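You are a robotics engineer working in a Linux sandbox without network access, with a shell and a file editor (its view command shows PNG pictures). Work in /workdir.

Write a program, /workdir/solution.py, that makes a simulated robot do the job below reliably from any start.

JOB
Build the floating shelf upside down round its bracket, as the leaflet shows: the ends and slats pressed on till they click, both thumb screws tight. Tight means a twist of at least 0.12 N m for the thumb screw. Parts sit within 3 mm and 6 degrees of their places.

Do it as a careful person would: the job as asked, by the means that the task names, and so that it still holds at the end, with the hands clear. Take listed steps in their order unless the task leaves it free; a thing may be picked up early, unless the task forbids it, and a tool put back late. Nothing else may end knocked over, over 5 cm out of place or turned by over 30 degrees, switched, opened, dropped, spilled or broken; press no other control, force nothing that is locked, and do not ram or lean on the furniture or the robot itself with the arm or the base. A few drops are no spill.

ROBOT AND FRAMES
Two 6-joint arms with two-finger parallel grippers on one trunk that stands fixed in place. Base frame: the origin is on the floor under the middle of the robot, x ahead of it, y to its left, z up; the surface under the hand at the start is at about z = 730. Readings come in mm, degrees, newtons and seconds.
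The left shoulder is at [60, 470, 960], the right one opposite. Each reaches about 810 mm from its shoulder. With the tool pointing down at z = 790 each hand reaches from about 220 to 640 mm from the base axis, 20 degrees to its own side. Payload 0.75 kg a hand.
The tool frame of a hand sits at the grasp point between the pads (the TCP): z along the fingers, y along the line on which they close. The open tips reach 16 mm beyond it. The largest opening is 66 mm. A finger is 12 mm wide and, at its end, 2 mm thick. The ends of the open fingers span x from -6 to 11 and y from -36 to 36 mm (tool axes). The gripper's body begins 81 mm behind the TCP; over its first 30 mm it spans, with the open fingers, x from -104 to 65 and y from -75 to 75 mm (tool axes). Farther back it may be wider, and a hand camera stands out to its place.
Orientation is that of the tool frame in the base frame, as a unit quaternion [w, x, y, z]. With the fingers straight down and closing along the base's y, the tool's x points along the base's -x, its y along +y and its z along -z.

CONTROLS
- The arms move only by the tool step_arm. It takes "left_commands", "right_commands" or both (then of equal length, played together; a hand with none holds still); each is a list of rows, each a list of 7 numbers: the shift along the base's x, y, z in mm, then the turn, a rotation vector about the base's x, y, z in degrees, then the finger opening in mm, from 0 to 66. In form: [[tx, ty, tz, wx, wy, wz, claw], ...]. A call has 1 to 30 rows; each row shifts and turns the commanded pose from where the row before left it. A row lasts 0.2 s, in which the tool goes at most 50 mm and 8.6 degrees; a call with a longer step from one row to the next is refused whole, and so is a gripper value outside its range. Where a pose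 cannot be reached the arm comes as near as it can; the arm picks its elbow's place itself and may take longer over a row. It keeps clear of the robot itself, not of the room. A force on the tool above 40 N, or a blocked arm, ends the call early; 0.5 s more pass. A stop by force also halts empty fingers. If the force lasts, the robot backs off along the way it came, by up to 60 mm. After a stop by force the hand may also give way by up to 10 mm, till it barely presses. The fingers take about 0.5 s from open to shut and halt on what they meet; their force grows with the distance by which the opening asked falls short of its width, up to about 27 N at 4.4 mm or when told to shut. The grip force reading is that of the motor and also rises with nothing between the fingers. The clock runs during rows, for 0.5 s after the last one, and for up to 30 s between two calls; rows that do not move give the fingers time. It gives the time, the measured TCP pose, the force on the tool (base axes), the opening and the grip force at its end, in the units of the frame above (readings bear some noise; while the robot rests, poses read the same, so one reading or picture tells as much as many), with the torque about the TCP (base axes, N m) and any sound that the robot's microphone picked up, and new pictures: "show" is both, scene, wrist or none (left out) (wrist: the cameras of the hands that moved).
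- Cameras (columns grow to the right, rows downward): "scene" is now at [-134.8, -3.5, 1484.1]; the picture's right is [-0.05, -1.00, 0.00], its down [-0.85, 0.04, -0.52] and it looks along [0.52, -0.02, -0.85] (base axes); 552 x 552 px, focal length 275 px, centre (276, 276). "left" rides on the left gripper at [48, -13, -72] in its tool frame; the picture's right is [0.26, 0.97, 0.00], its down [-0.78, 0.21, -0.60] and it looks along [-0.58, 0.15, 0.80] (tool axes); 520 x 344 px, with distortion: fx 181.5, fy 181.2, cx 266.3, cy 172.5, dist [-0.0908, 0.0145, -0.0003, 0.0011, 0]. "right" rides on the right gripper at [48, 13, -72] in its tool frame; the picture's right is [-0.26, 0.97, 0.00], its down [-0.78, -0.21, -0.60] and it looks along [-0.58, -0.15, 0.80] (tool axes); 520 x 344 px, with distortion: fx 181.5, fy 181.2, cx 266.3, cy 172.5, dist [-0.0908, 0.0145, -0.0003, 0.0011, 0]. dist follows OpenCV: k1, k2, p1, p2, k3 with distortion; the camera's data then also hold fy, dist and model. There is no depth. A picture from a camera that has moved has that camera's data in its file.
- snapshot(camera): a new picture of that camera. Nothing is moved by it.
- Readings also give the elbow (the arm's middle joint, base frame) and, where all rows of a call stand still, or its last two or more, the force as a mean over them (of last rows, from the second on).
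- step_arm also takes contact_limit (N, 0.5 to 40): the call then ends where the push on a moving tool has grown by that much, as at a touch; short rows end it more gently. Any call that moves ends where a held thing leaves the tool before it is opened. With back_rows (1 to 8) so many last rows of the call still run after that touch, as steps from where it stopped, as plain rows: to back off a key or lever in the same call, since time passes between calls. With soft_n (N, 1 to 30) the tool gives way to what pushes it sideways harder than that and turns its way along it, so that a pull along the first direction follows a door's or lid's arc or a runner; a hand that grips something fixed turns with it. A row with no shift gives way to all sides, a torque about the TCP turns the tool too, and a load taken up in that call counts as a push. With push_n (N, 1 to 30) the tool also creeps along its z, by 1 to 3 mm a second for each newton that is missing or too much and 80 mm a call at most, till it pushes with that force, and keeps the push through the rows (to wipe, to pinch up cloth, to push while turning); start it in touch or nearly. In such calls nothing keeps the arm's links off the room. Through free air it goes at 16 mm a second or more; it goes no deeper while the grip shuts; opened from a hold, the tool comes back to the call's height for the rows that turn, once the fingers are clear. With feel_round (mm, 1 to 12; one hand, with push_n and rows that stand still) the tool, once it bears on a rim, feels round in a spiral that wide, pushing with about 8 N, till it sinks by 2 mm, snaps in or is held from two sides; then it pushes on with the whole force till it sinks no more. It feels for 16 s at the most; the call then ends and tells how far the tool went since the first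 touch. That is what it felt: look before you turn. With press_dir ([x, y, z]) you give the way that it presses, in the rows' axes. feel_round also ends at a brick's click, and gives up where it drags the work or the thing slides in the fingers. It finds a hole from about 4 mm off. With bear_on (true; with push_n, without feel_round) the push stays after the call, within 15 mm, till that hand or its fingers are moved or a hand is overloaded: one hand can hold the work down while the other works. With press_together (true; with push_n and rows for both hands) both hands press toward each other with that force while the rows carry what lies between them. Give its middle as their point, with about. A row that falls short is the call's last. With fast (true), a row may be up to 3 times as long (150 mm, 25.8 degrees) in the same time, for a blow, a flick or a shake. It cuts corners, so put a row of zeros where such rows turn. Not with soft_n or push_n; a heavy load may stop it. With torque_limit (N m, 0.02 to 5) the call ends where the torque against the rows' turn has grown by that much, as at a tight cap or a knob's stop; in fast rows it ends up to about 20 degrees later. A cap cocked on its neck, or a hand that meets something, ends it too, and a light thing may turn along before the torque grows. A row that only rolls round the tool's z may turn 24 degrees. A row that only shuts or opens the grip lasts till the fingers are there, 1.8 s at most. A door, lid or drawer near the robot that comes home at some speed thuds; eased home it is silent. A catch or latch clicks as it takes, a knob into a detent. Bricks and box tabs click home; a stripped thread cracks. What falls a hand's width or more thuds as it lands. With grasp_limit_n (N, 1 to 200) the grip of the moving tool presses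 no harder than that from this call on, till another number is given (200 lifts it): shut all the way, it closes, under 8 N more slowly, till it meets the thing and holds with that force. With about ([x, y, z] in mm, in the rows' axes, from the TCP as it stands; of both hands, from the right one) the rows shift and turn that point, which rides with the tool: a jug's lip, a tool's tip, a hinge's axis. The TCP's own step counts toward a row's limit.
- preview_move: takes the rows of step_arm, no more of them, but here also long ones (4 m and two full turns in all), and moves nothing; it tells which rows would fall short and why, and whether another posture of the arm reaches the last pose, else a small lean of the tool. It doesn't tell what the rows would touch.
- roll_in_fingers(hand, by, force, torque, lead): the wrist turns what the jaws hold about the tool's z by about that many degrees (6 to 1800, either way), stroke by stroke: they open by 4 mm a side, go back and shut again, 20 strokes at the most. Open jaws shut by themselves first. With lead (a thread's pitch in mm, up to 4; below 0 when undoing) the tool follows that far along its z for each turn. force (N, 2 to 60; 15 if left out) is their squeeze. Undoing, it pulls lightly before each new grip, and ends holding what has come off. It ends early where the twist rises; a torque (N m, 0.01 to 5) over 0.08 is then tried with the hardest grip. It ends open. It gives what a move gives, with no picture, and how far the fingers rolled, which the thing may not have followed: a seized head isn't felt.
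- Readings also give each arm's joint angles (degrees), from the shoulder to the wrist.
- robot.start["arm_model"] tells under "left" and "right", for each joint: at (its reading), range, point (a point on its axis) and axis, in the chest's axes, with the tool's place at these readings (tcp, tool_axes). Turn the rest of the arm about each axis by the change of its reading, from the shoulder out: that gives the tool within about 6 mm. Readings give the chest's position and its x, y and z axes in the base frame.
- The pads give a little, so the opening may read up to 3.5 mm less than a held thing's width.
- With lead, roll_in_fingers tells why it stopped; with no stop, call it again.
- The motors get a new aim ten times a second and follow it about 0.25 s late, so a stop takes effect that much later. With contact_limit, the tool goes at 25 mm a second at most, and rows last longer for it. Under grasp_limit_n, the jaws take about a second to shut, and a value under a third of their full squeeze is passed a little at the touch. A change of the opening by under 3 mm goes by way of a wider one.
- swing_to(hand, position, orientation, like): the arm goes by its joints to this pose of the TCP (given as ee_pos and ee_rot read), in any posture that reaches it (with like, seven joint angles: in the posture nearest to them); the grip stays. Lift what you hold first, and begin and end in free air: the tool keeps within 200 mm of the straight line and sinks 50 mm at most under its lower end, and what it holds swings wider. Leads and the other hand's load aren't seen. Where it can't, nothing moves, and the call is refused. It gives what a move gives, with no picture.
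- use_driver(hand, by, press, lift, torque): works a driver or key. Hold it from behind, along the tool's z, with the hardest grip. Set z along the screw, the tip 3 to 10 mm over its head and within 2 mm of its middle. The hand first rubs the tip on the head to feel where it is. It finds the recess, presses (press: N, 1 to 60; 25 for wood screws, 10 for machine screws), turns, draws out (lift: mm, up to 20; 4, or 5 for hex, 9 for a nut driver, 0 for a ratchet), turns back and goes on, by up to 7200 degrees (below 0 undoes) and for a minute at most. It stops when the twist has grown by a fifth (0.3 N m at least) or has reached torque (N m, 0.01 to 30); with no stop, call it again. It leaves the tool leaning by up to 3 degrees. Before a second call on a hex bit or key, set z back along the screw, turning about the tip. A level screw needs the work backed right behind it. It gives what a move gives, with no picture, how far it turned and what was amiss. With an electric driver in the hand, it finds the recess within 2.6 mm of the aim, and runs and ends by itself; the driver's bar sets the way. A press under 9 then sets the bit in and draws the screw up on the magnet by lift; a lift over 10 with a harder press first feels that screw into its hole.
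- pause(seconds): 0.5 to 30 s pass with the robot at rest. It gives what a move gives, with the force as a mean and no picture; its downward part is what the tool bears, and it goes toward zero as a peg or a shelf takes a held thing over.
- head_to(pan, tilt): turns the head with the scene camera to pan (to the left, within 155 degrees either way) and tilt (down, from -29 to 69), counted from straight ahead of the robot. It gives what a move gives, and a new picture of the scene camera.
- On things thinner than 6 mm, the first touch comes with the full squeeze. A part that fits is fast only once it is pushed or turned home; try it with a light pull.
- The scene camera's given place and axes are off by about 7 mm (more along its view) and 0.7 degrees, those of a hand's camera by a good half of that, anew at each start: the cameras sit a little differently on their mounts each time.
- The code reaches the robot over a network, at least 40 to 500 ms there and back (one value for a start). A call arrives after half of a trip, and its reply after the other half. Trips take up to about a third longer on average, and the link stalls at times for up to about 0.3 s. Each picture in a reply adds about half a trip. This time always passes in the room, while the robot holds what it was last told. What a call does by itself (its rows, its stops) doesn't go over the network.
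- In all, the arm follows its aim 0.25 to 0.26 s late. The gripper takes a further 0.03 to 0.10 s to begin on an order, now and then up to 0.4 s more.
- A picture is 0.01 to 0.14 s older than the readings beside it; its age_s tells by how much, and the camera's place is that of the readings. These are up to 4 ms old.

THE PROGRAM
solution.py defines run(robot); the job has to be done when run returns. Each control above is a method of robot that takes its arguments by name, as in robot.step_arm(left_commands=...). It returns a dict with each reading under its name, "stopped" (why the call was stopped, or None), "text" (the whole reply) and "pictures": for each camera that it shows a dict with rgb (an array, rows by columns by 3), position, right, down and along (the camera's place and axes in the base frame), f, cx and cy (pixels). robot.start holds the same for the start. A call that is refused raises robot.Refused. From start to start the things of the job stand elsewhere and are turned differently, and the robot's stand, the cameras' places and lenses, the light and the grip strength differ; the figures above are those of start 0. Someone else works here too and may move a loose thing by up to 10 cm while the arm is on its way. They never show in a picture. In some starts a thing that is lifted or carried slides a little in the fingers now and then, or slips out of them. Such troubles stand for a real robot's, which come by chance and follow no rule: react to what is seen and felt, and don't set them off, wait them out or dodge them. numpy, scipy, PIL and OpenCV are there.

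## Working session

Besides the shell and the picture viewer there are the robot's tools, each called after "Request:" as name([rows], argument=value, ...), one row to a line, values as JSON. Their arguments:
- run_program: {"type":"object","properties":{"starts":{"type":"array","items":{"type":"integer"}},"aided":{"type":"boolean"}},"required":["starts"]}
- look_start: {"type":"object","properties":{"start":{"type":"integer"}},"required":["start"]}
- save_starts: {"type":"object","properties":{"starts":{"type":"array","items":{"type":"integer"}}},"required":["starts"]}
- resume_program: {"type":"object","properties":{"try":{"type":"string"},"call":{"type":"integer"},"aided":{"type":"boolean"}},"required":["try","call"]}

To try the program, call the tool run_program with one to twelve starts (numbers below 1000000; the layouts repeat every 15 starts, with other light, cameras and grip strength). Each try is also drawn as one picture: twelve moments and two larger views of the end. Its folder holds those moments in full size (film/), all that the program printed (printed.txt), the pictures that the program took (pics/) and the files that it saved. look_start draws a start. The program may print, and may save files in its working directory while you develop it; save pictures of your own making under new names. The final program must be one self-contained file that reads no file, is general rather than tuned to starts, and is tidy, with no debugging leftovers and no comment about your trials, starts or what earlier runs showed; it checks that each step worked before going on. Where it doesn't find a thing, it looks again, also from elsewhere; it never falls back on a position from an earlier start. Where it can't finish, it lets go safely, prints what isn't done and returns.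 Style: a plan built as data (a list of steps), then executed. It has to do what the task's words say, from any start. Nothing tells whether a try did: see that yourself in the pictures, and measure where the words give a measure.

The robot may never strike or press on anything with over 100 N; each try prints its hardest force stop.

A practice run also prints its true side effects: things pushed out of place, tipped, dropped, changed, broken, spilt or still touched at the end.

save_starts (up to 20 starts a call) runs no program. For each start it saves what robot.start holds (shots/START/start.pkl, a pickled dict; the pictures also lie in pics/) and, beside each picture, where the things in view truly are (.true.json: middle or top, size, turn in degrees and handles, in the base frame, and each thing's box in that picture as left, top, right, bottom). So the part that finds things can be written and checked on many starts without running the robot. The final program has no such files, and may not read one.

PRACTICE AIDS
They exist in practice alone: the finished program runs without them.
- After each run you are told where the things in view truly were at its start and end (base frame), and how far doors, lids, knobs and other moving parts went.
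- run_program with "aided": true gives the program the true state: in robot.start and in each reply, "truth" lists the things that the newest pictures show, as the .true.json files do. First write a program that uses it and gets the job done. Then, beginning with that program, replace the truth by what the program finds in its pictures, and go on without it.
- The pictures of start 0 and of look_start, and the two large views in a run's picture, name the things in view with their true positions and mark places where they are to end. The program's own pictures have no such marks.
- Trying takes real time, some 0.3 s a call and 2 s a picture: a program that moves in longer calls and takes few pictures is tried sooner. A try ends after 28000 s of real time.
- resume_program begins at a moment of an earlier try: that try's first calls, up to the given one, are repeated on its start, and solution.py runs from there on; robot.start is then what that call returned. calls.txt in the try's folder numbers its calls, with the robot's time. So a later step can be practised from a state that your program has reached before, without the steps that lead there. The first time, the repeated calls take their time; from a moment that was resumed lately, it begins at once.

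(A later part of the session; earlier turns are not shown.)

```bash
cd /workdir && cat src/d_vision.py
```

```text
# ---------------------------------------------------------------- fitting edge models to pictures

MARK_SPACING = 4.0
EDGE_WORTH = 24.0


class Body:
    """A shape at the end of a chain of links."""

    def __init__(self, shape, chain, grow=-0.1):
        self.shape, self.chain, self.grow = shape, tuple(chain), grow

    @property
    def pose(self):
        return end_of(self.chain)


class View:
    """A picture, the chain of links that places its camera, and the bodies that it may show."""

    def __init__(self, picture, chain, bodies, fingers=()):
        self.rgb, self.chain, self.fingers = picture["rgb"], tuple(chain), list(fingers)
        self.bodies = [*bodies, *fingers]
        self.focal = np.array([picture["f"], picture.get("fy", picture["f"])])
        self.centre = np.array([picture["cx"], picture["cy"]]) - 0.5
        self.dist = np.array(picture.get("dist", np.zeros(5)), float)
        self.size = np.array(self.rgb.shape[1::-1])
        self._slopes = None

    @property
    def pose(self):
        return end_of(self.chain)

    @property
    def slopes(self):
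        """Colour gradients along x and y, and the brightness against which they count."""
        if self._slopes is None:
            image = cv2.GaussianBlur(self.rgb.astype(np.float32), (0, 0), 0.6)
            scale = 1 / (cv2.GaussianBlur(image.mean(2), (0, 0), 3) + 40)
            self._slopes = (cv2.Scharr(image, -1, 1, 0) / 32, cv2.Scharr(image, -1, 0, 1) / 32, scale)
        return self._slopes

    def project(self, local):
        """The pixels of points given in the camera's frame."""
        depth = np.maximum(local[..., 2], 1.0)
        x, y = local[..., 0] / depth, local[..., 1] / depth
        k1, k2, p1, p2, k3 = self.dist
        r2 = np.minimum(x * x + y * y, 6)
        gain = 1 + r2 * (k1 + r2 * (k2 + r2 * k3))
        return np.stack([x * gain + 2 * p1 * x * y + p2 * (r2 + 2 * x * x),
                         y * gain + p1 * (r2 + 2 * y * y) + 2 * p2 * x * y], -1) * self.focal + self.centre

    def pixels(self, points):
        return self.project(carry(inverse(self.pose), points))

    def rays(self, pixels):
        """The directions, in the base frame, in which these pixels look."""
        matrix = np.array([[self.focal[0], 0, self.centre[0]], [0, self.focal[1], self.centre[1]], [0, 0, 1]])
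        flat = cv2.undistortPoints(np.array(pixels, float).reshape(-1, 1, 2), matrix, self.dist)[:, 0]
        return unit(np.c_[flat, np.ones(len(flat))]) @ self.pose[:3, :3].T

    def sees(self, points, own=None, border=3):
        """Whether each point is in the picture with no body in front of it."""
        camera = self.pose
        local = carry(inverse(camera), points)
        pixels = self.project(local)
        seen = (local[:, 2] > 12) & (pixels > border).all(1) & (pixels < self.size - 1 - border).all(1)
        for body in self.bodies:
            if seen.any():
                back = inverse(body.pose)
                grow = -0.1 if body is own else body.grow
                seen[seen] = ~body.shape.hides(carry(back, camera[:3, 3]), carry(back, points[seen]), grow)
        return seen

    def profiles(self, pixels, normals, reach):
        """How strongly an edge runs across each normal, at each pixel's distance along it."""
        along_x, along_y, scale = self.slopes
        offsets = np.arange(-reach, reach + 1, dtype=np.float32)
        line = (pixels[:, None] + normals[:, None] * offsets[:, None]).astype(np.float32)
        tangent = (normals[:, None, ::-1] * (-1, 1)).astype(np.float32)
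        grids = [line + tangent * side for side in (-1.5, 0, 1.5)]
        gx = sum(cv2.remap(along_x, grid, None, cv2.INTER_LINEAR) for grid in grids) / 3
        gy = sum(cv2.remap(along_y, grid, None, cv2.INTER_LINEAR) for grid in grids) / 3
        nx, ny = normals[:, None, :1], normals[:, None, 1:]
        across, along = norm(gx * nx + gy * ny), norm(gy * nx - gx * ny)
        return np.maximum(across - 0.7 * along, 0), cv2.remap(scale, line, None, cv2.INTER_LINEAR)


class Marks:
    """The points on a body's edges that a view should show, and the edges found near them."""

    def __init__(self, view, body, reach, spacing=MARK_SPACING):
        self.view, self.body = view, body
        place, camera = body.pose, view.pose
        points, steps, owners = body.shape.marks(carry(inverse(place), camera[:3, 3]))
        relative = inverse(camera) @ place
        ends = [view.project(carry(relative, points + steps * side)) for side in (-0.5, 0.5)]
        run = ends[1] - ends[0]
        keep = np.diff(np.floor(np.cumsum(np.minimum(norm(run), spacing)) / spacing + 1e-6), prepend=0) > 0
        keep[keep] = view.sees(carry(place, points[keep]), body)
        self.points, self.count, self.reach = points[keep], int(keep.sum()), reach
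        if not self.count:
            return
        # The marks of one edge err together, so a long edge counts for little more than a short one.
        self.weights = 1 / (1 + np.bincount(owners[keep])[owners[keep]] * spacing / EDGE_WORTH)
        self.pixels = view.project(carry(relative, self.points))
        self.normals = unit(run[keep][:, ::-1] * (-1, 1))
        power, scale = view.profiles(self.pixels, self.normals, reach + 1)
        before, middle, after = power[:, :-2], power[:, 1:-1], power[:, 2:]
        peak = (middle > before) & (middle >= after)
        self.offsets = np.arange(-reach, reach + 1) + peak * (after - before) / (
            2 * np.maximum(2 * middle - before - after, 1e-6))
        contrast = (middle * scale[:, 1:-1]) ** 2
        self.strength = peak * contrast / (contrast + 0.045 ** 2)

    def linearise(self, columns):
        """Each mark's shift along its normal so far, and its rate for each free link."""
        camera = self.view.pose
        world = carry(self.body.pose, self.points)
        local = carry(inverse(camera), world)
        here = self.view.project(local)
        slope = np.stack([((self.view.project(local + 0.01 * axis) - here) * self.normals).sum(1)
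                          for axis in (X, Y, Z)], 1) * 100 @ camera[:3, :3].T
        rates = np.zeros((self.count, 6 * len(columns)))
        for chain, sign in ((self.body.chain, 1), (self.view.chain, -1)):
            frame = np.eye(4)
            for link in chain:
                frame = frame @ link.value
                if link in columns:
                    pull = slope @ frame[:3, :3]
                    lever = np.radians(np.cross(carry(inverse(frame), world), pull))
                    rates[:, 6 * columns[link]:6 * columns[link] + 6] += sign * np.c_[pull, lever]
        return ((here - self.pixels) * self.normals).sum(1), rates

    def match(self, position, blur):
        """The miss to the likeliest edge for each mark, and the trust in it."""
        misses = self.offsets - position[:, None]
        weights = self.strength * np.exp(-0.5 * (misses / blur) ** 2)
        rows, best = np.arange(self.count), weights.argmax(1)
        return misses[rows, best], weights[rows, best] / (weights.sum(1) + 0.3)


def gather(views, bodies, reach, spacing=MARK_SPACING):
    found = [Marks(view, body, reach, spacing) for view in views for body in view.bodies
             if bodies is None or body in bodies]
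    return [marks for marks in found if marks.count]


def agreement(views, body):
    """The share of a body's visible edge marks that lie on edges, and their number."""
    found = gather(views, [body], 2)
    hits = sum((marks.strength * np.exp(-0.5 * (marks.offsets / 1.2) ** 4)).max(1) @ marks.weights for marks in found)
    return hits / (sum(marks.weights.sum() for marks in found) + 1e-9), sum(marks.count for marks in found)


def as_matrix(spread):
    """A spread is six standard deviations, or a matrix whose columns are the likely steps."""
    spread = np.array(spread, float)
    return spread if spread.ndim == 2 else np.diag(spread)[:, spread > 0]


def seen_from(frame, spread):
    """A spread that is given in the axes of a frame, in those of the frame's parent."""
    axes = frame[:3, :3]
    lever = np.radians(np.cross(frame[:3, 3], axes.T).T)
    return np.block([[axes, lever], [np.zeros((3, 3)), axes]]) @ as_matrix(spread)


class Fit:
    """Moves the links of spreads (link: its spread) to where the bodies' edges fit the views."""

    def __init__(self, views, bodies, spreads):
        self.views, self.bodies = views, bodies
        self.columns = {link: k for k, link in enumerate(spreads)}
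        self.priors = {link: link.value for link in spreads}
        self.scale = block_diag(*map(as_matrix, spreads.values()))
        self.guess = np.zeros(self.scale.shape[1])
        self.covariance = np.eye(len(self.guess))

    def adopt(self, guess):
        self.guess = guess
        for link, step in zip(self.columns, (self.scale @ guess).reshape(-1, 6)):
            link.value = self.priors[link] @ twist(step)

    def undo(self):
        self.adopt(np.zeros(len(self.guess)))

    def doubt(self, link):
        """The covariance that is left for a link."""
        scale = self.scale[6 * self.columns[link]:][:6]
        return scale @ self.covariance @ scale.T

    def seek(self, links=None, bodies=None, rounds=7, tries=1200):
        """A random search that narrows down from round to round, for some links by some bodies."""
        bodies = bodies or self.bodies
        found = gather(self.views, bodies, 1, 6)
        if not found:
            return self
        chosen = np.repeat([link in (links or self.columns) for link in self.columns], 6)
        chosen = np.eye(len(self.guess))[:, self.scale[chosen].any(0)]
        rates = np.concatenate([marks.linearise(self.columns)[1] for marks in found]) @ self.scale @ chosen
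        reach = int(np.clip(3 * np.percentile(norm(rates), 80), 4, 45))
        peaks = np.zeros((len(rates), 4 * reach + 5), np.float32)
        row = 0
        for marks in gather(self.views, bodies, reach, 6):
            cells = np.round(2 * (marks.offsets + reach + 1)).astype(int)
            np.add.at(peaks, (row + np.arange(marks.count)[:, None], cells), marks.strength)
            row += marks.count
        keep = np.unique(np.linspace(0, len(rates) - 1, 500).astype(int))
        rates, peaks = rates[keep].astype(np.float32), peaks[keep]
        weights = np.concatenate([marks.weights for marks in found]).astype(np.float32)
        total, weights = weights.sum(), weights[keep] / weights[keep].sum()
        starts, free = np.arange(len(peaks)) * peaks.shape[1], chosen.shape[1]
        random = np.random.default_rng(0)
        guesses = np.r_[np.zeros((1, free)), random.normal(size=(3 * tries, free)) * 1.2]
        for blur in np.geomspace(max(reach / 9, 1.2), 0.9, rounds):
            kernel = cv2.getGaussianKernel(2 * int(6 * blur) + 1, 2 * blur).astype(np.float32)
            field = cv2.filter2D(peaks, -1, kernel.T / kernel.max(), borderType=cv2.BORDER_CONSTANT)
            field = field / (1 + 0.5 * field)
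            field -= 0.6 * cv2.blur(field, (int(16 * blur) | 1, 1))
            cells = (2 * (guesses.astype(np.float32) @ rates.T + reach + 1) + 0.5).astype(int)
            scores = field.ravel()[cells.clip(0, peaks.shape[1] - 1) + starts] @ weights
            elite = guesses[np.argsort(((guesses + self.guess @ chosen) ** 2).sum(1) / (3 * total) - scores)[:tries // 20]]
            spread = np.linalg.inv(rates.T * weights @ rates / (0.6 * blur) ** 2 + 4 * np.eye(free))
            steps = random.normal(size=(tries, free)) @ np.linalg.cholesky(spread).T
            guesses = np.r_[elite, elite[(random.random(tries) ** 2 * len(elite)).astype(int)] + steps]
        self.adopt(self.guess + chosen @ elite[0])
        return self

    def refine(self, blurs=(1.3, 0.8)):
        """Least squares on the edges nearest the marks."""
        for blur in blurs:
            found = gather(self.views, self.bodies, int(2.5 * blur + 1.5))
            for _ in range(3):
                normal, pull = np.eye(len(self.guess)), -self.guess
                for marks in found:
                    position, rates = marks.linearise(self.columns)
                    rates = rates @ self.scale
                    miss, trust = marks.match(position, blur)
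                    trust = 2 * trust * marks.weights / max(blur, 0.8) ** 2
                    normal += rates.T @ (rates * trust[:, None])
                    pull += rates.T @ (miss * trust)
                self.adopt(self.guess + np.linalg.solve(normal, pull))
        self.covariance = np.linalg.inv(normal)
        return self
```

```bash
cd /workdir && cat src/e_kinematics.py src/f_arm.py src/g_scene.py
```

```text
# ---------------------------------------------------------------- the arms' geometry

SIDES = {"left": 1, "right": -1}
UPPER_ARM, FOREARM, HAND = np.array([59.7, 0, 300.0]), 300.0, 199.7
EASY_LOW, EASY_HIGH = np.array([-120, -60, 33, -150, 14, -165]), np.array([120, 66, 160, 150, 119, 165])
DOWN = pose(np.diag([-1.0, 1, -1]))


def shoulder(hand):
    return np.array([60.0, 470.0 * SIDES[hand], 960.0])


def skeleton(hand, joints):
    """A point on each joint's axis, those axes, and the tool's pose."""
    axes, frames, frame = [], [], np.eye(3)
    for axis, angle in zip((Z, Y, Y, Z, Y, Z), joints):
        frame = frame @ rotation_of(axis * angle)
        axes.append(frame @ axis)
        frames.append(frame)
    base = shoulder(hand)
    elbow = base + frames[1] @ UPPER_ARM
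    wrist = elbow + frames[2][:, 2] * FOREARM
    return np.array([base, base, elbow, wrist, wrist, wrist]), np.array(axes), pose(frame, wrist + frame[:, 2] * HAND)


def forward(hand, joints):
    return skeleton(hand, joints)[2]


def solve(hand, tool, near=None):
    """The joint angles for a tool pose or a stack of them, NaN where it is out of reach.

    With near, they are in the posture that is nearest to those angles.
    """
    wrist = tool[..., :3, 3] - tool[..., :3, 2] * HAND - shoulder(hand)
    span, upper = norm(wrist), norm(UPPER_ARM)
    span = np.where((span > 50) & (span < upper + FOREARM), span, np.nan)
    waist = np.arctan2(wrist[..., 1], wrist[..., 0])
    slope = np.arctan2(norm(wrist[..., :2]), wrist[..., 2])
    first = slope - np.arccos((upper ** 2 + span ** 2 - FOREARM ** 2) / (2 * upper * span))
    second = slope + np.arccos((FOREARM ** 2 + span ** 2 - upper ** 2) / (2 * FOREARM * span))
    first = first - np.arctan2(UPPER_ARM[0], UPPER_ARM[2])
    across = np.stack([-np.sin(waist), np.cos(waist), 0 * waist], -1)
    along = np.stack([np.sin(second) * np.cos(waist), np.sin(second) * np.sin(waist), np.cos(second)], -1)
    rest = np.stack([np.cross(across, along), across, along], -2) @ tool[..., :3, :3]
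    joints = np.degrees(np.stack([waist, first, second - first, np.arctan2(rest[..., 1, 2], rest[..., 0, 2]),
                                  np.arccos(rest[..., 2, 2].clip(-1, 1)),
                                  np.arctan2(rest[..., 2, 1], -rest[..., 2, 0])], -1))
    if near is None:
        return joints
    both = np.array([joints, joints * (1, 1, 1, 1, -1, 1) + (0, 0, 0, 180, 0, 180)])
    both = near + (both - near + 180) % 360 - 180
    return both[norm(both - near).argmin()]


def jacobian(hand, joints):
    """The tool's shift and turn, along the base's axes, for one degree of each joint."""
    points, axes, tool = skeleton(hand, joints)
    return np.r_[np.radians(np.cross(axes, tool[:3, 3] - points)).T, axes.T]


# ---------------------------------------------------------------- moving an arm

FULL_OPENING = 66.0
ROWS_PER_CALL = 30
PLAY = np.array([0.09, 1.1, 0.3, 0.12, 0.1, 0.06])
STIFFNESS = np.array([3000, 3900, 6000, 2700, 2700, 2000])
# How wrong the readings may be: six joint angles, the shoulder's place and tilt, and a
# passing error at the tool that is forgotten as the arm moves on.
ERROR_SPREAD = np.array([1.3, 0.2, 0.4, 2.2, 1.6, 2.2, 14, 14, 4, 0.2, 0.25, 0.4, 0.4, 0.5, 0.1, 0.1, 0.1])
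PASSING = slice(11, 17)


class Trouble(Exception):
    """A step did not work as planned."""


def tool_reading(reply, hand):
    w, x, y, z = reply[hand + "_ee_rot"]
    return pose(Rotation.from_quat([x, y, z, w]).as_matrix(), reply[hand + "_ee_pos"])


def camera_reading(picture):
    return pose(squared(np.stack([picture["right"], picture["down"], picture["along"]], 1)), picture["position"])


class Arm:
    """One arm. Poses that go in and out are true ones: the readings' errors are allowed for."""

    def __init__(self, robot, hand):
        self.robot, self.hand, self.other = robot, hand, None
        self.forget()
        self.mount = Link(inverse(tool_reading(robot.start, hand)) @ camera_reading(robot.start["pictures"][hand]))
        self.joints, self.held, self.clicks, self.calibrated = None, None, 0, False
        self.reply = robot.start
        self.read(robot.start)
        self.start_afresh()
        self.command[:3, :3], self.opening = DOWN[:3, :3], FULL_OPENING

    def forget(self):
        self.errors, self.doubt = np.zeros(len(ERROR_SPREAD)), np.diag(ERROR_SPREAD ** 2)

    def true_pose(self, joints, errors=None):
        errors = self.errors if errors is None else errors
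        return self.footing(errors) @ forward(self.hand, joints + errors[:6]) @ twist(errors[PASSING])

    def footing(self, errors):
        return shift(*shoulder(self.hand)) @ twist(np.r_[errors[6:11], 0]) @ shift(*-shoulder(self.hand))

    def joints_for(self, target, near=None):
        plain = inverse(self.footing(self.errors)) @ target @ inverse(twist(self.errors[PASSING]))
        return solve(self.hand, plain, near) - self.errors[:6]

    @property
    def pose(self):
        return self.link.value

    def read(self, reply):
        sign = -SIDES[self.hand]
        rough = np.delete(reply[self.hand + "_joint angles"], 2) * (sign, 1, 1, sign, 1, sign)
        joints = solve(self.hand, tool_reading(reply, self.hand), rough)
        joints = rough if np.isnan(joints).any() else joints
        if self.joints is not None:
            keep = np.ones(len(ERROR_SPREAD))
            keep[PASSING] = np.exp(-norm(joints - self.joints) / 40)
            self.errors = self.errors * keep
            self.doubt = self.doubt * np.outer(keep, keep) + np.diag(ERROR_SPREAD ** 2 * (1 - keep ** 2))
        self.joints, self.link = joints, Link(self.true_pose(joints))
        self.width, self.squeeze = reply[self.hand + "_gripper_width"], reply[self.hand + "_grip_force"]

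    def call(self, control, **options):
        self.reply = getattr(self.robot, control)(**options)
        self.read(self.reply)
        self.other.read(self.reply)
        self.clicks += len(re.findall(r"snap|click", "".join(re.findall(r"heard:.*", self.reply["text"]))))
        return self.reply

    def error_rates(self):
        here = self.true_pose(self.joints)
        return np.array([gap(here, self.true_pose(self.joints, self.errors + step * 0.01)) * 100
                         for step in np.eye(len(self.errors))]).T

    def spread(self):
        """How far the tool may be from where it is thought to be."""
        rates = self.error_rates()
        return np.linalg.cholesky(rates @ self.doubt @ rates.T + np.diag([0.1, 0.1, 0.1, 0.04, 0.04, 0.04]) ** 2)

    def learn(self, doubt):
        """Takes in where a picture has put the tool's link, and the covariance left by that picture."""
        rates, spread = self.error_rates(), self.spread()
        before = spread @ spread.T
        gain = self.doubt @ rates.T @ np.linalg.inv(before)
        self.errors = self.errors + gain @ gap(self.true_pose(self.joints), self.pose)
        self.doubt = self.doubt - gain @ (before - doubt) @ gain.T

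    def send(self, aims, rest=0, **options):
        """Commands these joint angles, one row each, then some rows of rest."""
        rows, sag = [], np.nan_to_num(solve(self.hand, self.command, self.aim) - self.aim)
        for self.aim in aims:
            here, last = forward(self.hand, self.aim + sag), self.command
            step = np.r_[here[:3, 3] - last[:3, 3], vector_of(here @ inverse(last))]
            rolls = not step[:3].round(1).any() and norm(np.cross(step[3:], last[:3, 2])) < 0.1
            count = int(max(norm(step[:3]) / 49, norm(step[3:]) / (23 if rolls else 8.5))) + 1
            step = np.r_[(step[:3] / count).round(1), (step[3:] / count).round(2)]
            rows += [[*map(float, step), self.opening]] * count
            self.command = pose(rotation_of(step[3:] * count) @ last[:3, :3], last[:3, 3] + step[:3] * count)
        rows += [[0.0] * 6 + [float(self.opening)]] * rest
        for first in range(0, len(rows), ROWS_PER_CALL):
            if self.call("step_arm", **{self.hand + "_commands": rows[first:first + ROWS_PER_CALL]}, **options)["stopped"]:
                self.start_afresh()
                raise Trouble(f"the {self.hand} arm was stopped: {self.reply['stopped']}")

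    def start_afresh(self):
        """Takes the commanded pose to be the measured one."""
        self.aim, self.wound, self.command = self.joints, np.zeros(6), forward(self.hand, self.joints)

    def pin_command(self):
        """In free air, makes the commanded pose exactly what it is thought to be."""
        x, y, z, w = Rotation.from_matrix(self.command[:3, :3]).as_quat()
        self.call("swing_to", hand=self.hand, position=self.command[:3, 3].tolist(), orientation=[w, x, y, z],
                  like=list(self.reply[self.hand + "_joint angles"]))

    def relax(self):
        """Eases each joint into the middle of its play, where the shaking of a roll does not move it."""
        self.send(list(np.linspace(self.aim, self.joints, 7)[1:]))

    def roll_to(self, angle, stride=20.0, **options):
        """Turns the last joint alone."""
        angles = np.linspace(self.aim[5], angle, int(abs(angle - self.aim[5]) / stride) + 2)[1:]
        self.send([np.r_[self.aim[:5], each] for each in angles], **options)

    def follow(self, path, rest=0, push=None, **options):
        """Goes through these joint angles, leading each joint by the play that its friction takes up.

        With push, a force and a torque about the tool, the joints' springs are wound up to give it.
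        """
        if np.isnan(path).any():
            raise Trouble(f"the {self.hand} arm does not reach")
        aims, lean = [], ((self.aim - self.wound - self.joints) / PLAY).clip(-1, 1)
        self.wound = np.zeros(6)
        if push is not None:
            self.wound = jacobian(self.hand, path[-1]).T @ (push * np.repeat([np.degrees(1), 1], 3)) / STIFFNESS
        start = since = self.joints
        for last, joints in zip([self.joints, *path], path):
            since = np.where((joints - last) * lean < 0, last, since)
            lean = (lean + (joints - last) / 0.15).clip(-1, 1)
            lean[1] = 1 if self.wound[1] > 0 else lean[1]
            aims.append(joints + lean * PLAY + self.wound)
        self.send(aims, rest, **options)
        if push is None:
            slid, lead = (abs(lean) == 1) & ((self.joints - since) * lean > 0.12), self.aim - self.joints
            trust = min(0.3 + abs(self.joints - start).max() / 10, 1)
            self.aim = self.aim + trust * (np.where(slid, lean * PLAY, lead.clip(-PLAY, PLAY)) - lead)

    def through(self, tools, **options):
        """Goes through some poses, one row for each."""
        path = [self.joints]
        for tool in tools:
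            path.append(self.joints_for(tool, path[-1]))
        self.follow(path[1:], **options)

    def glide(self, target, stride=8.0, **options):
        """Goes straight to a pose, by about a stride's length in each row."""
        step = gap(self.pose, target)
        count = int(max(norm(step[:3]) / stride, norm(step[3:]) / (stride / 2))) + 1
        self.through([between(self.pose, target, (k + 1) / count) for k in range(count)], **options)

    def miss(self, target, lever=50.0):
        """How far points that lie a lever's length from the tool are from where they should be."""
        step = gap(self.pose, target)
        return np.hypot(norm(step[:3]), lever * np.radians(norm(step[3:])))

    def go(self, target, within=2.5, stride=8.0, lever=50.0, tries=4):
        """Goes straight to a pose and corrects till it is near enough. Tells whether it got there."""
        for _ in range(tries):
            if self.miss(target, lever) < within:
                break
            self.glide(target, stride, rest=int(self.miss(target) > 12))
        return self.miss(target, lever) < within

    def grip(self, opening, **options):
        self.opening = float(np.clip(opening, 0, FULL_OPENING))
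        self.send([], rest=2, **options)
# ---------------------------------------------------------------- what is known about the bench

MOUNT_SPREAD = (2, 2, 7, 0.4, 0.4, 0.4)
PINCH = shift(3.5, 0, 10)


class Part:
    """A part that lies loose (on nothing), is held (on an arm) or sits on the panel."""

    grow = -0.1

    def __init__(self, name, shape, place):
        self.name, self.shape, self.link, self.on, self.grasp = name, shape, Link(place), None, None

    @property
    def chain(self):
        return (self.link,) if self.on is None else (self.on.link, self.link)

    @property
    def pose(self):
        return end_of(self.chain)

    @property
    def middle(self):
        return carry(self.pose, (self.shape.low + self.shape.high) / 2)

    @property
    def length(self):
        return self.pose[:3, np.argmax(self.shape.high - self.shape.low)]

    def put(self, place, on=None):
        self.on = on
        self.link.value = place if on is None else inverse(on.link.value) @ place

    def level_spread(self, side, angle, height=0.0, tilt=0.0):
        """A spread in the plane of the bench."""
        return seen_from(inverse(self.pose) @ shift(*self.middle), (side, side, height, tilt, tilt, angle))

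    def held_spread(self, size):
        """A spread between the fingers, where a part slides and swings more than it twists."""
        spread = np.array([size, 0.2, size, 0.4 + self.grasp.droop * size, 1.5 * size, 0.4])
        return seen_from(inverse(self.link.value) @ PINCH, spread)

    def square_to_pads(self, share=1.0):
        """Takes a held part to lie flat and in the middle between the pads."""
        now, meant = inverse(self.link.value) @ PINCH, self.grasp.pose @ PINCH
        closing = meant[:3, 1]
        swing = np.degrees(np.cross(now[:3, 1], closing)) * (0 if self.grasp.droop else share)
        place = now[:3, 3] + closing * (closing @ (meant - now)[:3, 3]) * share
        self.link.value = PINCH @ inverse(pose(rotation_of(swing) @ now[:3, :3], place))


class Bench:
    """The arms, the board and the parts."""

    def __init__(self, robot):
        self.robot, self.board, self.panel, self.parts = robot, None, None, []
        self.left, self.right = self.arms = [Arm(robot, hand) for hand in SIDES]
        self.left.other, self.right.other = self.right, self.left

    @property
    def bodies(self):
        return [self.board, *self.parts] if self.board else []

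    def missing(self, name):
        return KIT[name][1] - sum(part.name == name for part in self.parts)

    def view(self, arm):
        picture = self.robot.snapshot(camera=arm.hand)["pictures"][arm.hand]
        fingers = [Body(FINGER, [arm.link, Link(finger_pose(side, arm.width))], 1.0) for side in (-1, 1)]
        return View(picture, [arm.link, arm.mount], self.bodies, fingers)

    def calibrate_camera(self, arm):
        """Finds where the camera sits on the hand, from the edges of the fingers."""
        views = []
        for opening in (10, 30, FULL_OPENING):
            arm.grip(opening)
            views.append(self.view(arm))
            views[-1].bodies = views[-1].fingers
        Fit(views, None, {arm.mount: MOUNT_SPREAD}).seek().refine((2.0, 1.3, 0.8))
        arm.calibrated = True

    def look(self, arm, sought=None, view=None):
        """Corrects the arm and the parts by a new picture. Sought parts (part: spread) may be far off."""
        view, sought = view or self.view(arm), sought or {}
        spreads = {arm.link: arm.spread()}
        spreads.update({part.link: part.level_spread(0.5, 0.4) for part in self.parts if part.on is None})
        spreads.update({part.link: spread for part, spread in sought.items()})
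        if arm.held:
            self.check_hold(view, arm.held)
        fit = Fit([view], [body for body in self.bodies if body is not arm.held], spreads)
        if norm(spreads[arm.link][3:]).max() > 0.4:
            fit.seek([arm.link], [body for body in fit.bodies if body not in sought])
        for part in sought:
            fit.seek([part.link], [body for body in self.bodies if part.link in body.chain])
        arm.learn(fit.refine().doubt(arm.link))
        return view

    @staticmethod
    def check_hold(view, part):
        """Follows a part in the fingers, and takes it to have slid only if that fits clearly better."""
        part.square_to_pads(0.5)
        before = part.link.value
        Fit([view], [part], {part.link: part.held_spread(0.25)}).refine()
        kept, score = part.link.value, agreement([view], part)[0]
        part.link.value = before
        Fit([view], [part], {part.link: part.held_spread(2.5)}).seek()
        Fit([view], [part], {part.link: part.held_spread(0.4)}).refine()
        if agreement([view], part)[0] < score + 0.05:
            part.link.value = kept

    def check_panel(self, arm):
        """Looks at the panel, and takes it to have been pushed far only if that fits clearly better."""
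        panel, view = self.panel, self.look(arm, {self.panel: self.panel.level_spread(1.5, 1)})
        kept, score = panel.link.value, agreement([view], panel)[0]
        Fit([view], [panel], {panel.link: panel.level_spread(9, 3)}).seek().refine()
        if agreement([view], panel)[0] < score + 0.06:
            panel.link.value = kept
        else:
            self.look(arm, {panel: panel.level_spread(1.5, 1)})
```

```bash
cd /workdir && cat src/h_planning.py src/i1_finding.py src/i2_looking.py
```

```text
# ---------------------------------------------------------------- grasps, reach and room

LEAFLET_X = 262.0


def finger_points():
    """Points on a finger's skin, in the finger's own axes."""
    points = []
    for back in (0, 2, 4, 7, 10, 14, 19, 25, 32, 40, 49, 59):
        for share in np.linspace(0, 1, 4 + back // 10):
            x = -1.5 - 0.36 * back + share * (10 + 0.56 * back)
            outer = 2 + (0.22 + 0.22 * share) * back
            points += [(x, 16.3 - back, out) for out in np.linspace(0.08 * back, outer, 2 + back // 14)]
    return np.array(points)


def box_points(box, spacing):
    ticks = [np.linspace(low, high, int((high - low) / spacing) + 2) for low, high in zip(box[::2], box[1::2])]
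    points = np.array(list(itertools.product(*ticks)))
    return points[(np.isclose(points, box[::2]) | np.isclose(points, box[1::2])).any(1)]


FINGER_POINTS = finger_points()
HAND_BOXES = [(-104, 65, -75, 75, -125, -81), (30, 68, -34, 34, -81, -62)]
HAND_POINTS = np.concatenate([box_points(box, 18) for box in HAND_BOXES])


def hand_points(opening):
    return np.concatenate([carry(finger_pose(side, opening), FINGER_POINTS) for side in (-1, 1)] + [HAND_POINTS])


class Grasp:
    """A pose of the tool in a part's axes, the width that it holds, and how unwelcome it is."""

    def __init__(self, place, width, cost, droop=0.0, within=2.0):
        self.pose, self.width, self.cost, self.droop, self.within = place, width, cost, droop, within


def grasps(closing, width, spots, approach, angles, pinch=PINCH, **traits):
    """Grasps at some spots (x, y, z, cost), coming from a fan of directions round the closing axis."""
    result = []
    for (*spot, cost), angle, side in itertools.product(spots, angles, (1, -1)):
        along = rotation_of(closing * angle) @ approach
        axes = np.stack([np.cross(closing * side, along), closing * side, along], 1)
        result.append(Grasp(pose(axes, spot) @ inverse(pinch), width, cost + (angle / 30) ** 2, **traits))
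    return result


FAN = (0, -10, 10, -18, 18, -25, 25, -30, 30, -35, 35)
GRASPS = {
    RIB: grasps(Y, 12, [(x, 0, z, z > 25) for x in (-19, 19) for z in (22, 28)], -Z, FAN),
    END: grasps(Y, 14, [(x, 0, z, z > 20) for x in (-22, 22) for z in (18, 24)], -Z, FAN),
    SPAR: grasps(Y, 12, [(x, 0, z, abs(x) / 30 + (z > 20)) for x in (-85, -30, 30, 85) for z in (18, 24)], -Z, FAN),
    BRACKET: grasps(X, 4, [(-48, y, 17, abs(y) / 15) for y in (-20, 20)], -Z, FAN, droop=0.6),
    SLAT: grasps(Y, 55, [(x, 0, 8.5, abs(x) / 20) for x in (-30, 0, 30)], -Z, FAN[:5], droop=0.3, within=1.2),
    SCREW: sum((grasps(closing, 22.4, [(0, 0, 27.5, 0)], -Z, FAN, shift(0, 0, 10)) for closing in ring(0, 0, 0, 1, 12)[:6]), []),
    PANEL: grasps(X, 8, [(56, y, 36, abs(y) / 100) for y in range(-150, 151, 50)], -Z, FAN)
    + grasps(Y, 47.3, [(x, y, z, 2) for x in (-36, 0) for y in (-30, 30) for z in (12.5, 13.8)], -Z, FAN),
}
GRASPS[DRILLED] = GRASPS[SLAT]


def strain(arm, tool):
    """How near a pose, or each of a stack, is to the limits of an arm: infinite beyond them."""
    joints = arm.joints_for(tool)
    cost = (np.maximum(75 - joints[..., 2], 0) / 22) ** 2 + (np.maximum(40 - joints[..., 4], 0) / 15) ** 2
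    return np.where(((joints > EASY_LOW) & (joints < EASY_HIGH)).all(-1), cost, np.inf)


def room(bench, points, *apart):
    """How far some points stay from the table, the leaflet and the things on the bench."""
    result = points[:, 2].min() - TABLE_Z
    if bench.board:
        result = min(result, LEAFLET_X - carry(inverse(bench.board.pose), points)[:, 0].max())
    points = points[points[:, 2] < TABLE_Z + 130]
    for body in bench.bodies if len(points) else ():
        if body not in apart and not isinstance(getattr(body, "on", None), Arm):
            result = min(result, body.shape.clearance(carry(inverse(body.pose), points)).min())
    return result


def opening_for(bench, tool, width, *apart):
    """The opening that leaves the most room on both sides of the fingers, and that room."""
    openings = np.unique(np.minimum(width + np.array([5, 8, 11, 15]), FULL_OPENING))
    rooms = [min(room(bench, carry(tool, hand_points(o)), *apart), (o - width) / 2) for o in openings]
    best = np.argmax(np.round(rooms) + (openings - width) / 100)
    return openings[best], rooms[best]


class Stop:
    """A pose at which a part is to be taken or left, and what it costs to hold it there."""

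    def __init__(self, bench, part, place, weight=0.5, lift=0.0):
        self.bench, self.part, self.place, self.lift, self.rooms = bench, part, place, lift, {}
        self.tools = place @ np.array([grasp.pose for grasp in GRASPS[part.shape]])
        self.costs = np.array([weight * strain(arm, self.tools) for arm in bench.arms])
        self.costs[:, self.tools[:, 2, 2] > -0.75] = np.inf

    def tightness(self, index):
        if index not in self.rooms:
            apart = [] if self.part is self.bench.panel else [self.part]
            width = GRASPS[self.part.shape][index].width
            free = opening_for(self.bench, moved(self.tools[index], Z * self.lift), width, *apart)[1]
            self.rooms[index] = np.inf if free < 0.3 else 2 / free
        return self.rooms[index]


def choose_grasp(*stops, limit=np.inf):
    """The cost, arm and grasp of the best way to hold a part at each of some stops."""
    bench, choices = stops[0].bench, GRASPS[stops[0].part.shape]
    costs = sum(stop.costs for stop in stops) + [grasp.cost for grasp in choices]
    best = (limit, None, None)
    for side, index in zip(*np.unravel_index(np.argsort(costs, None), costs.shape)):
        cost = costs[side, index]
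        if cost >= best[0]:
            break
        for stop in stops:
            cost += stop.tightness(index) if cost < best[0] else 0
        if cost < best[0]:
            best = (cost, bench.arms[side], choices[index])
    return best


def free_spots(bench, part, keep_out):
    """Upright poses on the board that leave room round a part, each with a cost for being tight."""
    outline_points = box_points((*np.c_[part.shape.low, part.shape.high][:2].ravel(), 4, 4.1), 14)
    obstacles = [body for body in bench.parts if body is not part] + keep_out
    obstacles.append(Body(Shape(FITTINGS), bench.board.chain))
    grid = np.array(list(itertools.product(range(-160, 161, 16), range(-384, 385, 16), [0])), float)
    spots = []
    for angle in range(0, 360, 360 if part.shape is SCREW else 15):
        local = grid[:, None] + carry(turn(Z, angle), outline_points)
        inside = (abs(local[..., :2]) < (172, 397)).all((1, 2))
        points = carry(bench.board.pose, local[inside])
        free = np.min([body.shape.clearance(carry(inverse(body.pose), points.reshape(-1, 3))).reshape(points.shape[:2])
                       for body in obstacles], (0, 2), initial=60) if inside.any() else []
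        spots += [(25 / gap_left, bench.board.pose @ shift(*place) @ turn(Z, angle))
                  for place, gap_left in zip(grid[inside], free) if gap_left > 8]
    return spots


def travel(bench, arm, target, within=4.0):
    """Takes an arm through free air to a pose, in the lowest arc that clears everything."""
    goal = arm.joints_for(target)
    if np.isnan(goal).any():
        raise Trouble(f"the {arm.hand} arm does not reach")
    points = hand_points(max(arm.width, arm.opening))[::3]
    if arm.held:
        points = np.r_[points, carry(arm.held.link.value, arm.held.shape.points[::4])]
    least = min(room(bench, carry(arm.pose, points)) - 2, room(bench, carry(target, points)) - 2, 18)
    shares = np.linspace(0, 1, 61)[:, None]
    for rise in (0, 3, 6, 10, 15, 22):
        along = ((shares - 0.12) / 0.76).clip(0, 1) if rise else shares
        arc = np.minimum(np.minimum(shares, 1 - shares) / 0.12, 1)
        path = arm.joints + (goal - arm.joints) * along - arc * (0, rise, 0, 0, -rise, 0)
        tools = [arm.true_pose(joints) for joints in path]
        if room(bench, np.concatenate([carry(tool, points) for tool in tools[2:-2:2]])) > least:
            break
    steps = np.array([gap(a, b) for a, b in zip(tools, tools[1:])])
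    way = np.r_[0, np.cumsum(np.maximum(norm(steps[:, :3]) / (30 if arm.held else 42), norm(steps[:, 3:]) / 8))]
    count = int(way[-1] + 2)
    ticks = np.interp(np.arange(1, count + 1), [0, 1, count - 1, count], [0, 0.5, count - 1.5, count - 1])
    rows = np.array([np.interp(ticks * way[-1] / (count - 1), way, column) for column in path.T]).T
    arm.follow(list(rows), rest=1)
    arm.go(target, within)


def park(bench, arm):
    place = shift(270, 500 * SIDES[arm.hand], 960) @ DOWN
    if arm.miss(place) > 60:
        travel(bench, arm, place, 30)
# ---------------------------------------------------------------- finding things anywhere on the bench

BINS = 12
UPRIGHT, FLAT, HEADLONG = np.eye(4), turn(X, 90), turn(X, 180)
SCREW_LEANS = [UPRIGHT, HEADLONG] + [turn(Z, way) @ turn(Y, lean) for lean in (20, 42, 96, 120)
                                     for way in range(0, 360, 45)]
KNOB = np.array([0, 0, 25.5])
# How each part may rest, and on what heights.
RESTS = {
    PANEL: [(UPRIGHT, BOARD_Z)],
    BRACKET: [(UPRIGHT, BOARD_Z), (UPRIGHT, TABLE_Z)],
    SLAT: [(UPRIGHT, BOARD_Z + 12), (UPRIGHT, BOARD_Z)],
    **{shape: list(itertools.product((UPRIGHT, FLAT), (BOARD_Z, TABLE_Z, BOARD_Z + 10))) for shape in (SPAR, END, RIB)},
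}
RESTS[DRILLED] = RESTS[SLAT]


def resting(shape, face, level=0.0):
    """The pose of a shape that rests on a face, with its middle over the origin."""
    points = carry(face, shape.corners)
    low, high = points.min(0), points.max(0)
    return shift(*-(low + high)[:2] / 2, level - low[2]) @ face


def top_marks(shape, place, count=56):
    """Points on a shape's upper level edges, and the headings of those edges."""
    points, steps = carry(place, shape.points), shape.steps @ place[:3, :3].T
    eye = carry(inverse(place), place[:3, 3] + (1, 2, 5000))
    keep = (abs(steps[:, 2]) < 0.1) & ~shape.hides(eye, carry(inverse(place), points + Z), 0.5)
    points, steps, owners = points[keep], steps[keep], shape.owners[keep]
    worth = np.cumsum(1 / (1 + np.bincount(owners)[owners] * EDGE_STEP / (2 * EDGE_WORTH)))
    chosen = np.searchsorted(worth, (np.arange(count) + 0.5) * worth[-1] / count)
    return points[chosen], np.degrees(np.arctan2(steps[chosen, 1], steps[chosen, 0]))


def stray_edges(view):
    """Which pixels are free of the fingers, and the edges in them that no known body accounts for."""
    free = np.ones(view.rgb.shape[:2], np.uint8)
    for finger in view.fingers:
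        for hull in FINGER.hulls:
            outline_pixels = cv2.convexHull(view.pixels(carry(finger.pose, hull)).clip(-2000, 2000).astype(np.int32))
            cv2.fillConvexPoly(free, outline_pixels, 0)
    free = cv2.erode(free, np.ones((7, 7), np.uint8))
    along_x, along_y, scale = view.slopes
    slopes = np.stack([along_x, along_y], -1) * scale[..., None, None]
    edges = cv2.Canny(*np.int16(1000 * np.moveaxis(slopes, -1, 0)), 12, 24, L2gradient=True) * free
    for marks in gather([view], None, 1, 3):
        for pixel in marks.pixels.round().astype(int):
            cv2.circle(edges, tuple(pixel), 2, 0, -1)
    rows, columns = np.nonzero(edges)
    slopes, pixels = slopes[rows, columns], np.c_[columns, rows]
    normals = unit(slopes[np.arange(len(slopes)), norm(slopes).argmax(1)])
    contrast = (slopes ** 2).sum((1, 2))
    return free, view.rays(pixels), view.rays(pixels + normals[:, ::-1] * (-1, 1)), contrast / (contrast + 0.045 ** 2)


class Chart:
    """What some views show, laid out on level planes over an area (x0, x1, y0, y1)."""

    def __init__(self, views, area, step):
        self.views, self.step, self.layers = views, step, {}
        self.grid = np.stack(np.meshgrid(np.arange(*area[:2], step), np.arange(*area[2:], step), indexing="ij"), -1)
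        self.edges = [stray_edges(view) for view in views]

    def lay_out(self, view, image, z):
        points = carry(inverse(view.pose), np.dstack([self.grid, np.full(self.grid.shape[:2], z)]))
        pixels = np.where(points[..., 2:] > 0.3 * norm(points)[..., None], view.project(points), -9)
        return cv2.remap(image.astype(np.float32), pixels.astype(np.float32), None, cv2.INTER_LINEAR)

    def worth(self, z):
        """How much each view counts at each place: nothing behind the fingers, and little far away."""
        result = [self.lay_out(view, free, z) / (1 + (norm(self.grid - view.pose[:2, 3]) / (view.pose[2, 3] - z)) ** 4)
                  for view, (free, *_) in zip(self.views, self.edges)]
        return result / (sum(result) + 0.3 * np.max(result, 0) + 0.05)

    def weights(self):
        return self.worth(BOARD_Z + 20)

    def layer(self, z):
        """For each heading, how well the views agree that an edge runs at this height."""
        z = 3 * round(z / 3)
        if z not in self.layers:
            total = np.zeros((*self.grid.shape[:2], BINS), np.float32)
            for view, weight, (_, rays, beside, strength) in zip(self.views, self.weights, self.edges):
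                eye = view.pose[:3, 3]
                here, near = [eye[:2] + r[:, :2] * (z - eye[2]) / np.minimum(r[:, 2:], -0.01) for r in (rays, beside)]
                cells = ((here - self.grid[0, 0]) / self.step).round().astype(int)
                inside = ((cells >= 0) & (cells < total.shape[:2])).all(1)
                headings = np.arctan2(*(near - here).T[::-1])[inside] / np.pi * BINS
                found = np.zeros_like(total)
                for rounded in (np.floor, np.ceil):
                    np.maximum.at(found, (*cells[inside].T, rounded(headings).astype(int) % BINS), strength[inside])
                total += cv2.dilate(found, np.ones((3, 3), np.uint8)) * weight[..., None]
            total = cv2.GaussianBlur(total, (0, 0), 0.7) - 0.7 * cv2.blur(total, (15, 15))
            self.layers[z] = np.ascontiguousarray(np.moveaxis(total, 2, 0))
        return self.layers[z]

    def peaks(self, scores, count):
        tops = (scores == cv2.dilate(scores, np.ones((7, 7), np.uint8))) & (scores > 0)
        return [tuple(cell) for cell in np.argwhere(tops)[np.argsort(-scores[tops])[:count]]]

    def matches(self, shape, place, angles, allowed, count):
        """The best scores and poses for a shape that is turned about the vertical and shifted."""
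        points, headings = top_marks(shape, place)
        layers, size = [self.layer(z) for z in points[:, 2]], np.array(allowed.shape)
        best, turned = np.zeros(size, np.float32), np.zeros(size)
        first, last = np.argwhere(allowed).min(0), np.argwhere(allowed).max(0) + 1
        for angle in angles:
            total = np.zeros(size, np.float32)
            offsets = (carry(turn(Z, angle), points)[:, :2] / self.step).round().astype(int)
            lows, highs = np.maximum(-offsets, first), np.minimum(size - offsets, last)
            ways = ((headings + angle) / 180 * BINS).round().astype(int) % BINS
            for layer, way, (i, j), (a, b), (c, d) in zip(layers, ways, offsets.tolist(), lows.tolist(), highs.tolist()):
                if c > a and d > b:
                    total[a:c, b:d] += layer[way, a + i:c + i, b + j:d + j]
            turned[total > best] = angle
            np.maximum(best, total, out=best)
        best *= allowed / np.float32(len(points))
        return [(best[cell], shift(*self.grid[cell]) @ turn(Z, turned[cell]) @ place) for cell in self.peaks(best, count)]

    def brass(self, count):
        """The best scores and places for a brass knob."""
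        heights, found = np.arange(TABLE_Z + 6, TABLE_Z + 80, 6), []
        red, green, blue = np.moveaxis(np.log([cv2.GaussianBlur(view.rgb.astype(np.float32), (0, 0), 1) + 8
                                               for view in self.views]), 3, 0)
        for z in heights:
            total = 0
            for view, tint, weight in zip(self.views, 1.8 * green - blue - 0.8 * red, self.worth(z)):
                tint = cv2.GaussianBlur(self.lay_out(view, tint, z), (0, 0), 4 / self.step)
                spots = cv2.morphologyEx(tint, cv2.MORPH_TOPHAT, np.ones((int(34 / self.step) | 1,) * 2, np.uint8))
                round_it = np.zeros((int(44 / self.step) | 1,) * 2, np.uint8)
                cv2.circle(round_it, (len(round_it) // 2,) * 2, len(round_it) // 2, 1)
                total = total + weight * np.minimum(spots, tint - cv2.dilate(tint, round_it)).clip(0, 0.3)
            found.append(total)
        best, level = np.max(found, 0).astype(np.float32), np.argmax(found, 0)
        return [(best[cell], np.r_[self.grid[cell], heights[level[cell]]]) for cell in self.peaks(best, count)]


def floor_under(bench, spots):
    """The height of the table, the board or the panel under each of some spots."""
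    result = np.full(spots.shape[:-1], TABLE_Z)
    for body, top in ((bench.board, 0), (bench.panel, 10)):
        local = carry(inverse(body.pose), np.concatenate([spots, result[..., None]], -1))
        result[(abs(local[..., :2]) < body.shape.high[:2]).all(-1)] = BOARD_Z + top
    return result


def overlap(part, others):
    """The share of a part's outline that lies well inside other things."""
    points = carry(part.pose, part.shape.points)
    inside = [other.shape.clearance(carry(inverse(other.pose), points)) < -2 for other in others]
    near = [other.shape is not PANEL and norm(other.middle - part.middle) < 15 for other in others]
    return max(np.any([points[:, 2] < TABLE_Z - 3, *inside], 0).mean(), any(near))


def nearest_views(views, point, count=5):
    seeing = [view for view in views if view.sees(point + np.array([[0, 0, 22.0]]), border=12)[0]]
    return sorted(seeing, key=lambda view: norm(view.pose[:3, 3] - point))[:count]


def try_out(views, part, *spreads):
    """Fits a part that the views do not yet hold, and tells how well they bear it out."""
    views = [copy.copy(view) for view in views]
    for view in views:
        view.bodies = [*view.bodies, part]
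    for spread in spreads:
        Fit(views, [part], {part.link: part.level_spread(*spread)}).seek(rounds=4, tries=400).refine()
    share, count = agreement(views, part)
    return share * count / (count + 8)


def lightness(views, part):
    """How light a part's upper side is against the whole picture."""
    top = max((carry(part.pose, hull) for hull in part.shape.hulls), key=lambda hull: np.ptp(hull, axis=0).max())
    points = (top + 2 * top.mean(0)) / 3
    ratios = []
    for view in views:
        columns, rows = view.pixels(points).round().clip(0, view.size - 1).astype(int).T
        ratios.append(np.median(view.rgb[rows, columns].mean(1)) / np.percentile(view.rgb.mean(2), 70))
    return np.median(ratios)


def guesses(bench, chart, name, count):
    """Fitted poses that a kind of part may have in a chart, each with its score."""
    shape, found = KIT[name][0], []
    if shape is SCREW:
        for tint, knob in chart.brass(count + 2):
            views, trials = nearest_views(chart.views, knob), []
            for lean in SCREW_LEANS if views and tint > 0.04 else ():
                part = Part(name, shape, shift(*knob) @ lean @ shift(*-KNOB))
                if carry(part.pose, shape.corners)[:, 2].min() > TABLE_Z - 7:
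                    trials.append((try_out(views, part, (2, 8, 2.5, 8)), part))
            if trials:
                found.append(max(trials, key=lambda trial: trial[0] - overlap(trial[1], bench.bodies)))
                NOTE('brass',tint,knob,found[-1][0])
        return found
    floor, matches = floor_under(bench, chart.grid), []
    for face, level in RESTS[shape]:
        allowed = abs(floor - level) < (13 if level > BOARD_Z + 10 else 1)
        if allowed.any():
            angles = range(0, 360 if face is FLAT or shape is BRACKET else 180, 2 if np.ptp(shape.corners) > 200 else 4)
            matches += chart.matches(shape, resting(shape, face, level), angles, allowed, count + 2)
    for score, place in sorted(matches, key=lambda match: -match[0])[:2 * count + 2]:
        part = Part(name, shape, place)
        views = nearest_views(chart.views, part.middle)
        if views:
            found.append((try_out(views, part, (2, 2, 2.5, 3)), part))
            NOTE(name,score,part.middle,found[-1][0],lightness(views,part),part.pose[2,:3])
    return found


def find_parts(bench, views, area):
    """Adds to the bench those of its missing parts that the views show, the large ones first."""
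    for names in (("bracket", "drilled slat", "plain slat", "spar"), ("end", "rib"), ("thumb screw",)):
        names = [name for name in names if bench.missing(name)]
        if not names:
            continue
        for view in views:
            view.bodies = [body for body in bench.bodies if not isinstance(body.on, Arm)] + view.fingers
        chart = Chart(views, area, 2.5)
        found = [guess for name in names for guess in guesses(bench, chart, name, bench.missing(name))]
        for score, part in sorted(found, key=lambda guess: -guess[0]):
            if score > 0.45 and bench.missing(part.name) and overlap(part, bench.bodies) < 0.1:
                bench.parts.append(part)
                part.score=score
# ---------------------------------------------------------------- where to look from

STATIONS = list(itertools.product((-170, -10, 160), (-300, -90, 140, 340), [20]))


def look_from(bench, arm, point, dislike, distance=200.0, slope=50.0, ahead=48.0):
    """Takes a hand to where its camera sees a point, and tells whether the arm reaches any such place.

    Dislike gives a cost for each level direction of view. The line of sight falls at about that slope,
    and lies that many degrees ahead of the fingers.
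    """
    azimuths, slopes = np.array(list(itertools.product(range(0, 360, 15), range(40, 100, 10)))).T
    tools = np.array([turn(Z, a) @ turn(Y, s + ahead - 90) @ DOWN for a, s in zip(azimuths, slopes)])
    tools[:, :3, 3] = point - tools[:, :3, :3] @ (arm.mount.value[:3, 3] + distance * rotation_of(-ahead * Y) @ Z)
    directions = np.c_[np.cos(np.radians(azimuths)), np.sin(np.radians(azimuths)), 0 * azimuths]
    costs = (0.3 * strain(arm, tools) + dislike(directions) + ((slopes - slope) / 25) ** 2
             + np.nan_to_num(norm(arm.joints_for(tools) - arm.joints)) / 200)
    for k in np.argsort(costs)[:np.isfinite(costs).sum()]:
        if room(bench, carry(tools[k], hand_points(FULL_OPENING))) > 20:
            park(bench, arm.other)
            arm.opening = FULL_OPENING
            travel(bench, arm, tools[k], 15)
            return True
    return False


def not_along(direction):
    """Dislikes looking along a direction."""
    return lambda directions: 4 * (directions @ direction) ** 2


def find_board(bench):
    """Finds the board and the panel with the head's camera."""
    picture = bench.robot.snapshot(camera="scene")["pictures"]["scene"]
    view = View(picture, [Link(camera_reading(picture))], [])
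    chart = Chart([view], (150, 900, -800, 800), 4)
    anywhere = np.ones(chart.grid.shape[:2], bool)
    bench.panel = Part("panel", PANEL, chart.matches(PANEL, shift(z=BOARD_Z), range(0, 360, 2), anywhere, 1)[0][1])
    under = (abs(chart.grid - bench.panel.pose[:2, 3]) < (150, 250)).all(-1)
    bench.board = Part("board", STOCKED, chart.matches(STOCKED, shift(z=BOARD_Z), range(-25, 26), under, 1)[0][1])
    bench.parts = [bench.panel]
    view.bodies = bench.bodies
    Fit([view], None, {body.link: (4, 4, 0, 0, 0, 1) for body in bench.bodies}).seek().refine()
    return view


def overview(bench, arm, points):
    """Pictures from above some points, taken along a short way."""
    views, points = [], list(points)
    while points:
        point = points.pop(np.argmin(norm(points - arm.pose[:3, 3])))
        if look_from(bench, arm, point, not_along(Y), 270, 75, 15):
            views.append(bench.look(arm))
    return views


def calibrate(bench, arm):
    """Has a hand find its camera's place, and then its own from three pictures of the panel."""
    side, shots, board, panel = SIDES[arm.hand], [], bench.board, bench.panel
    for way, aside in ((-side * Y, 60), (unit(X - side * Y), 130), (X, 60)):
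        if look_from(bench, arm, carry(panel.pose, (-40, aside * side, 0)), lambda ways: -3 * ways @ way, 250, 60, 30):
            if not arm.calibrated:
                bench.calibrate_camera(arm)
            shots.append((arm.joints, arm.link, bench.view(arm)))
    before = board.link.value, panel.link.value
    for order in itertools.permutations(shots):
        arm.forget()
        board.link.value, panel.link.value = before
        for arm.joints, arm.link, view in order:
            arm.link.value = arm.true_pose(arm.joints)
            bench.look(arm, {board: board.level_spread(3, 0.7)}, view)
        arm.read(arm.reply)
        if min((agreement([view], panel)[0] for *_, view in shots), default=0) > 0.55:
            return [view for *_, view in shots]
    raise Trouble(f"the {arm.hand} hand's pictures do not fit the panel")
```

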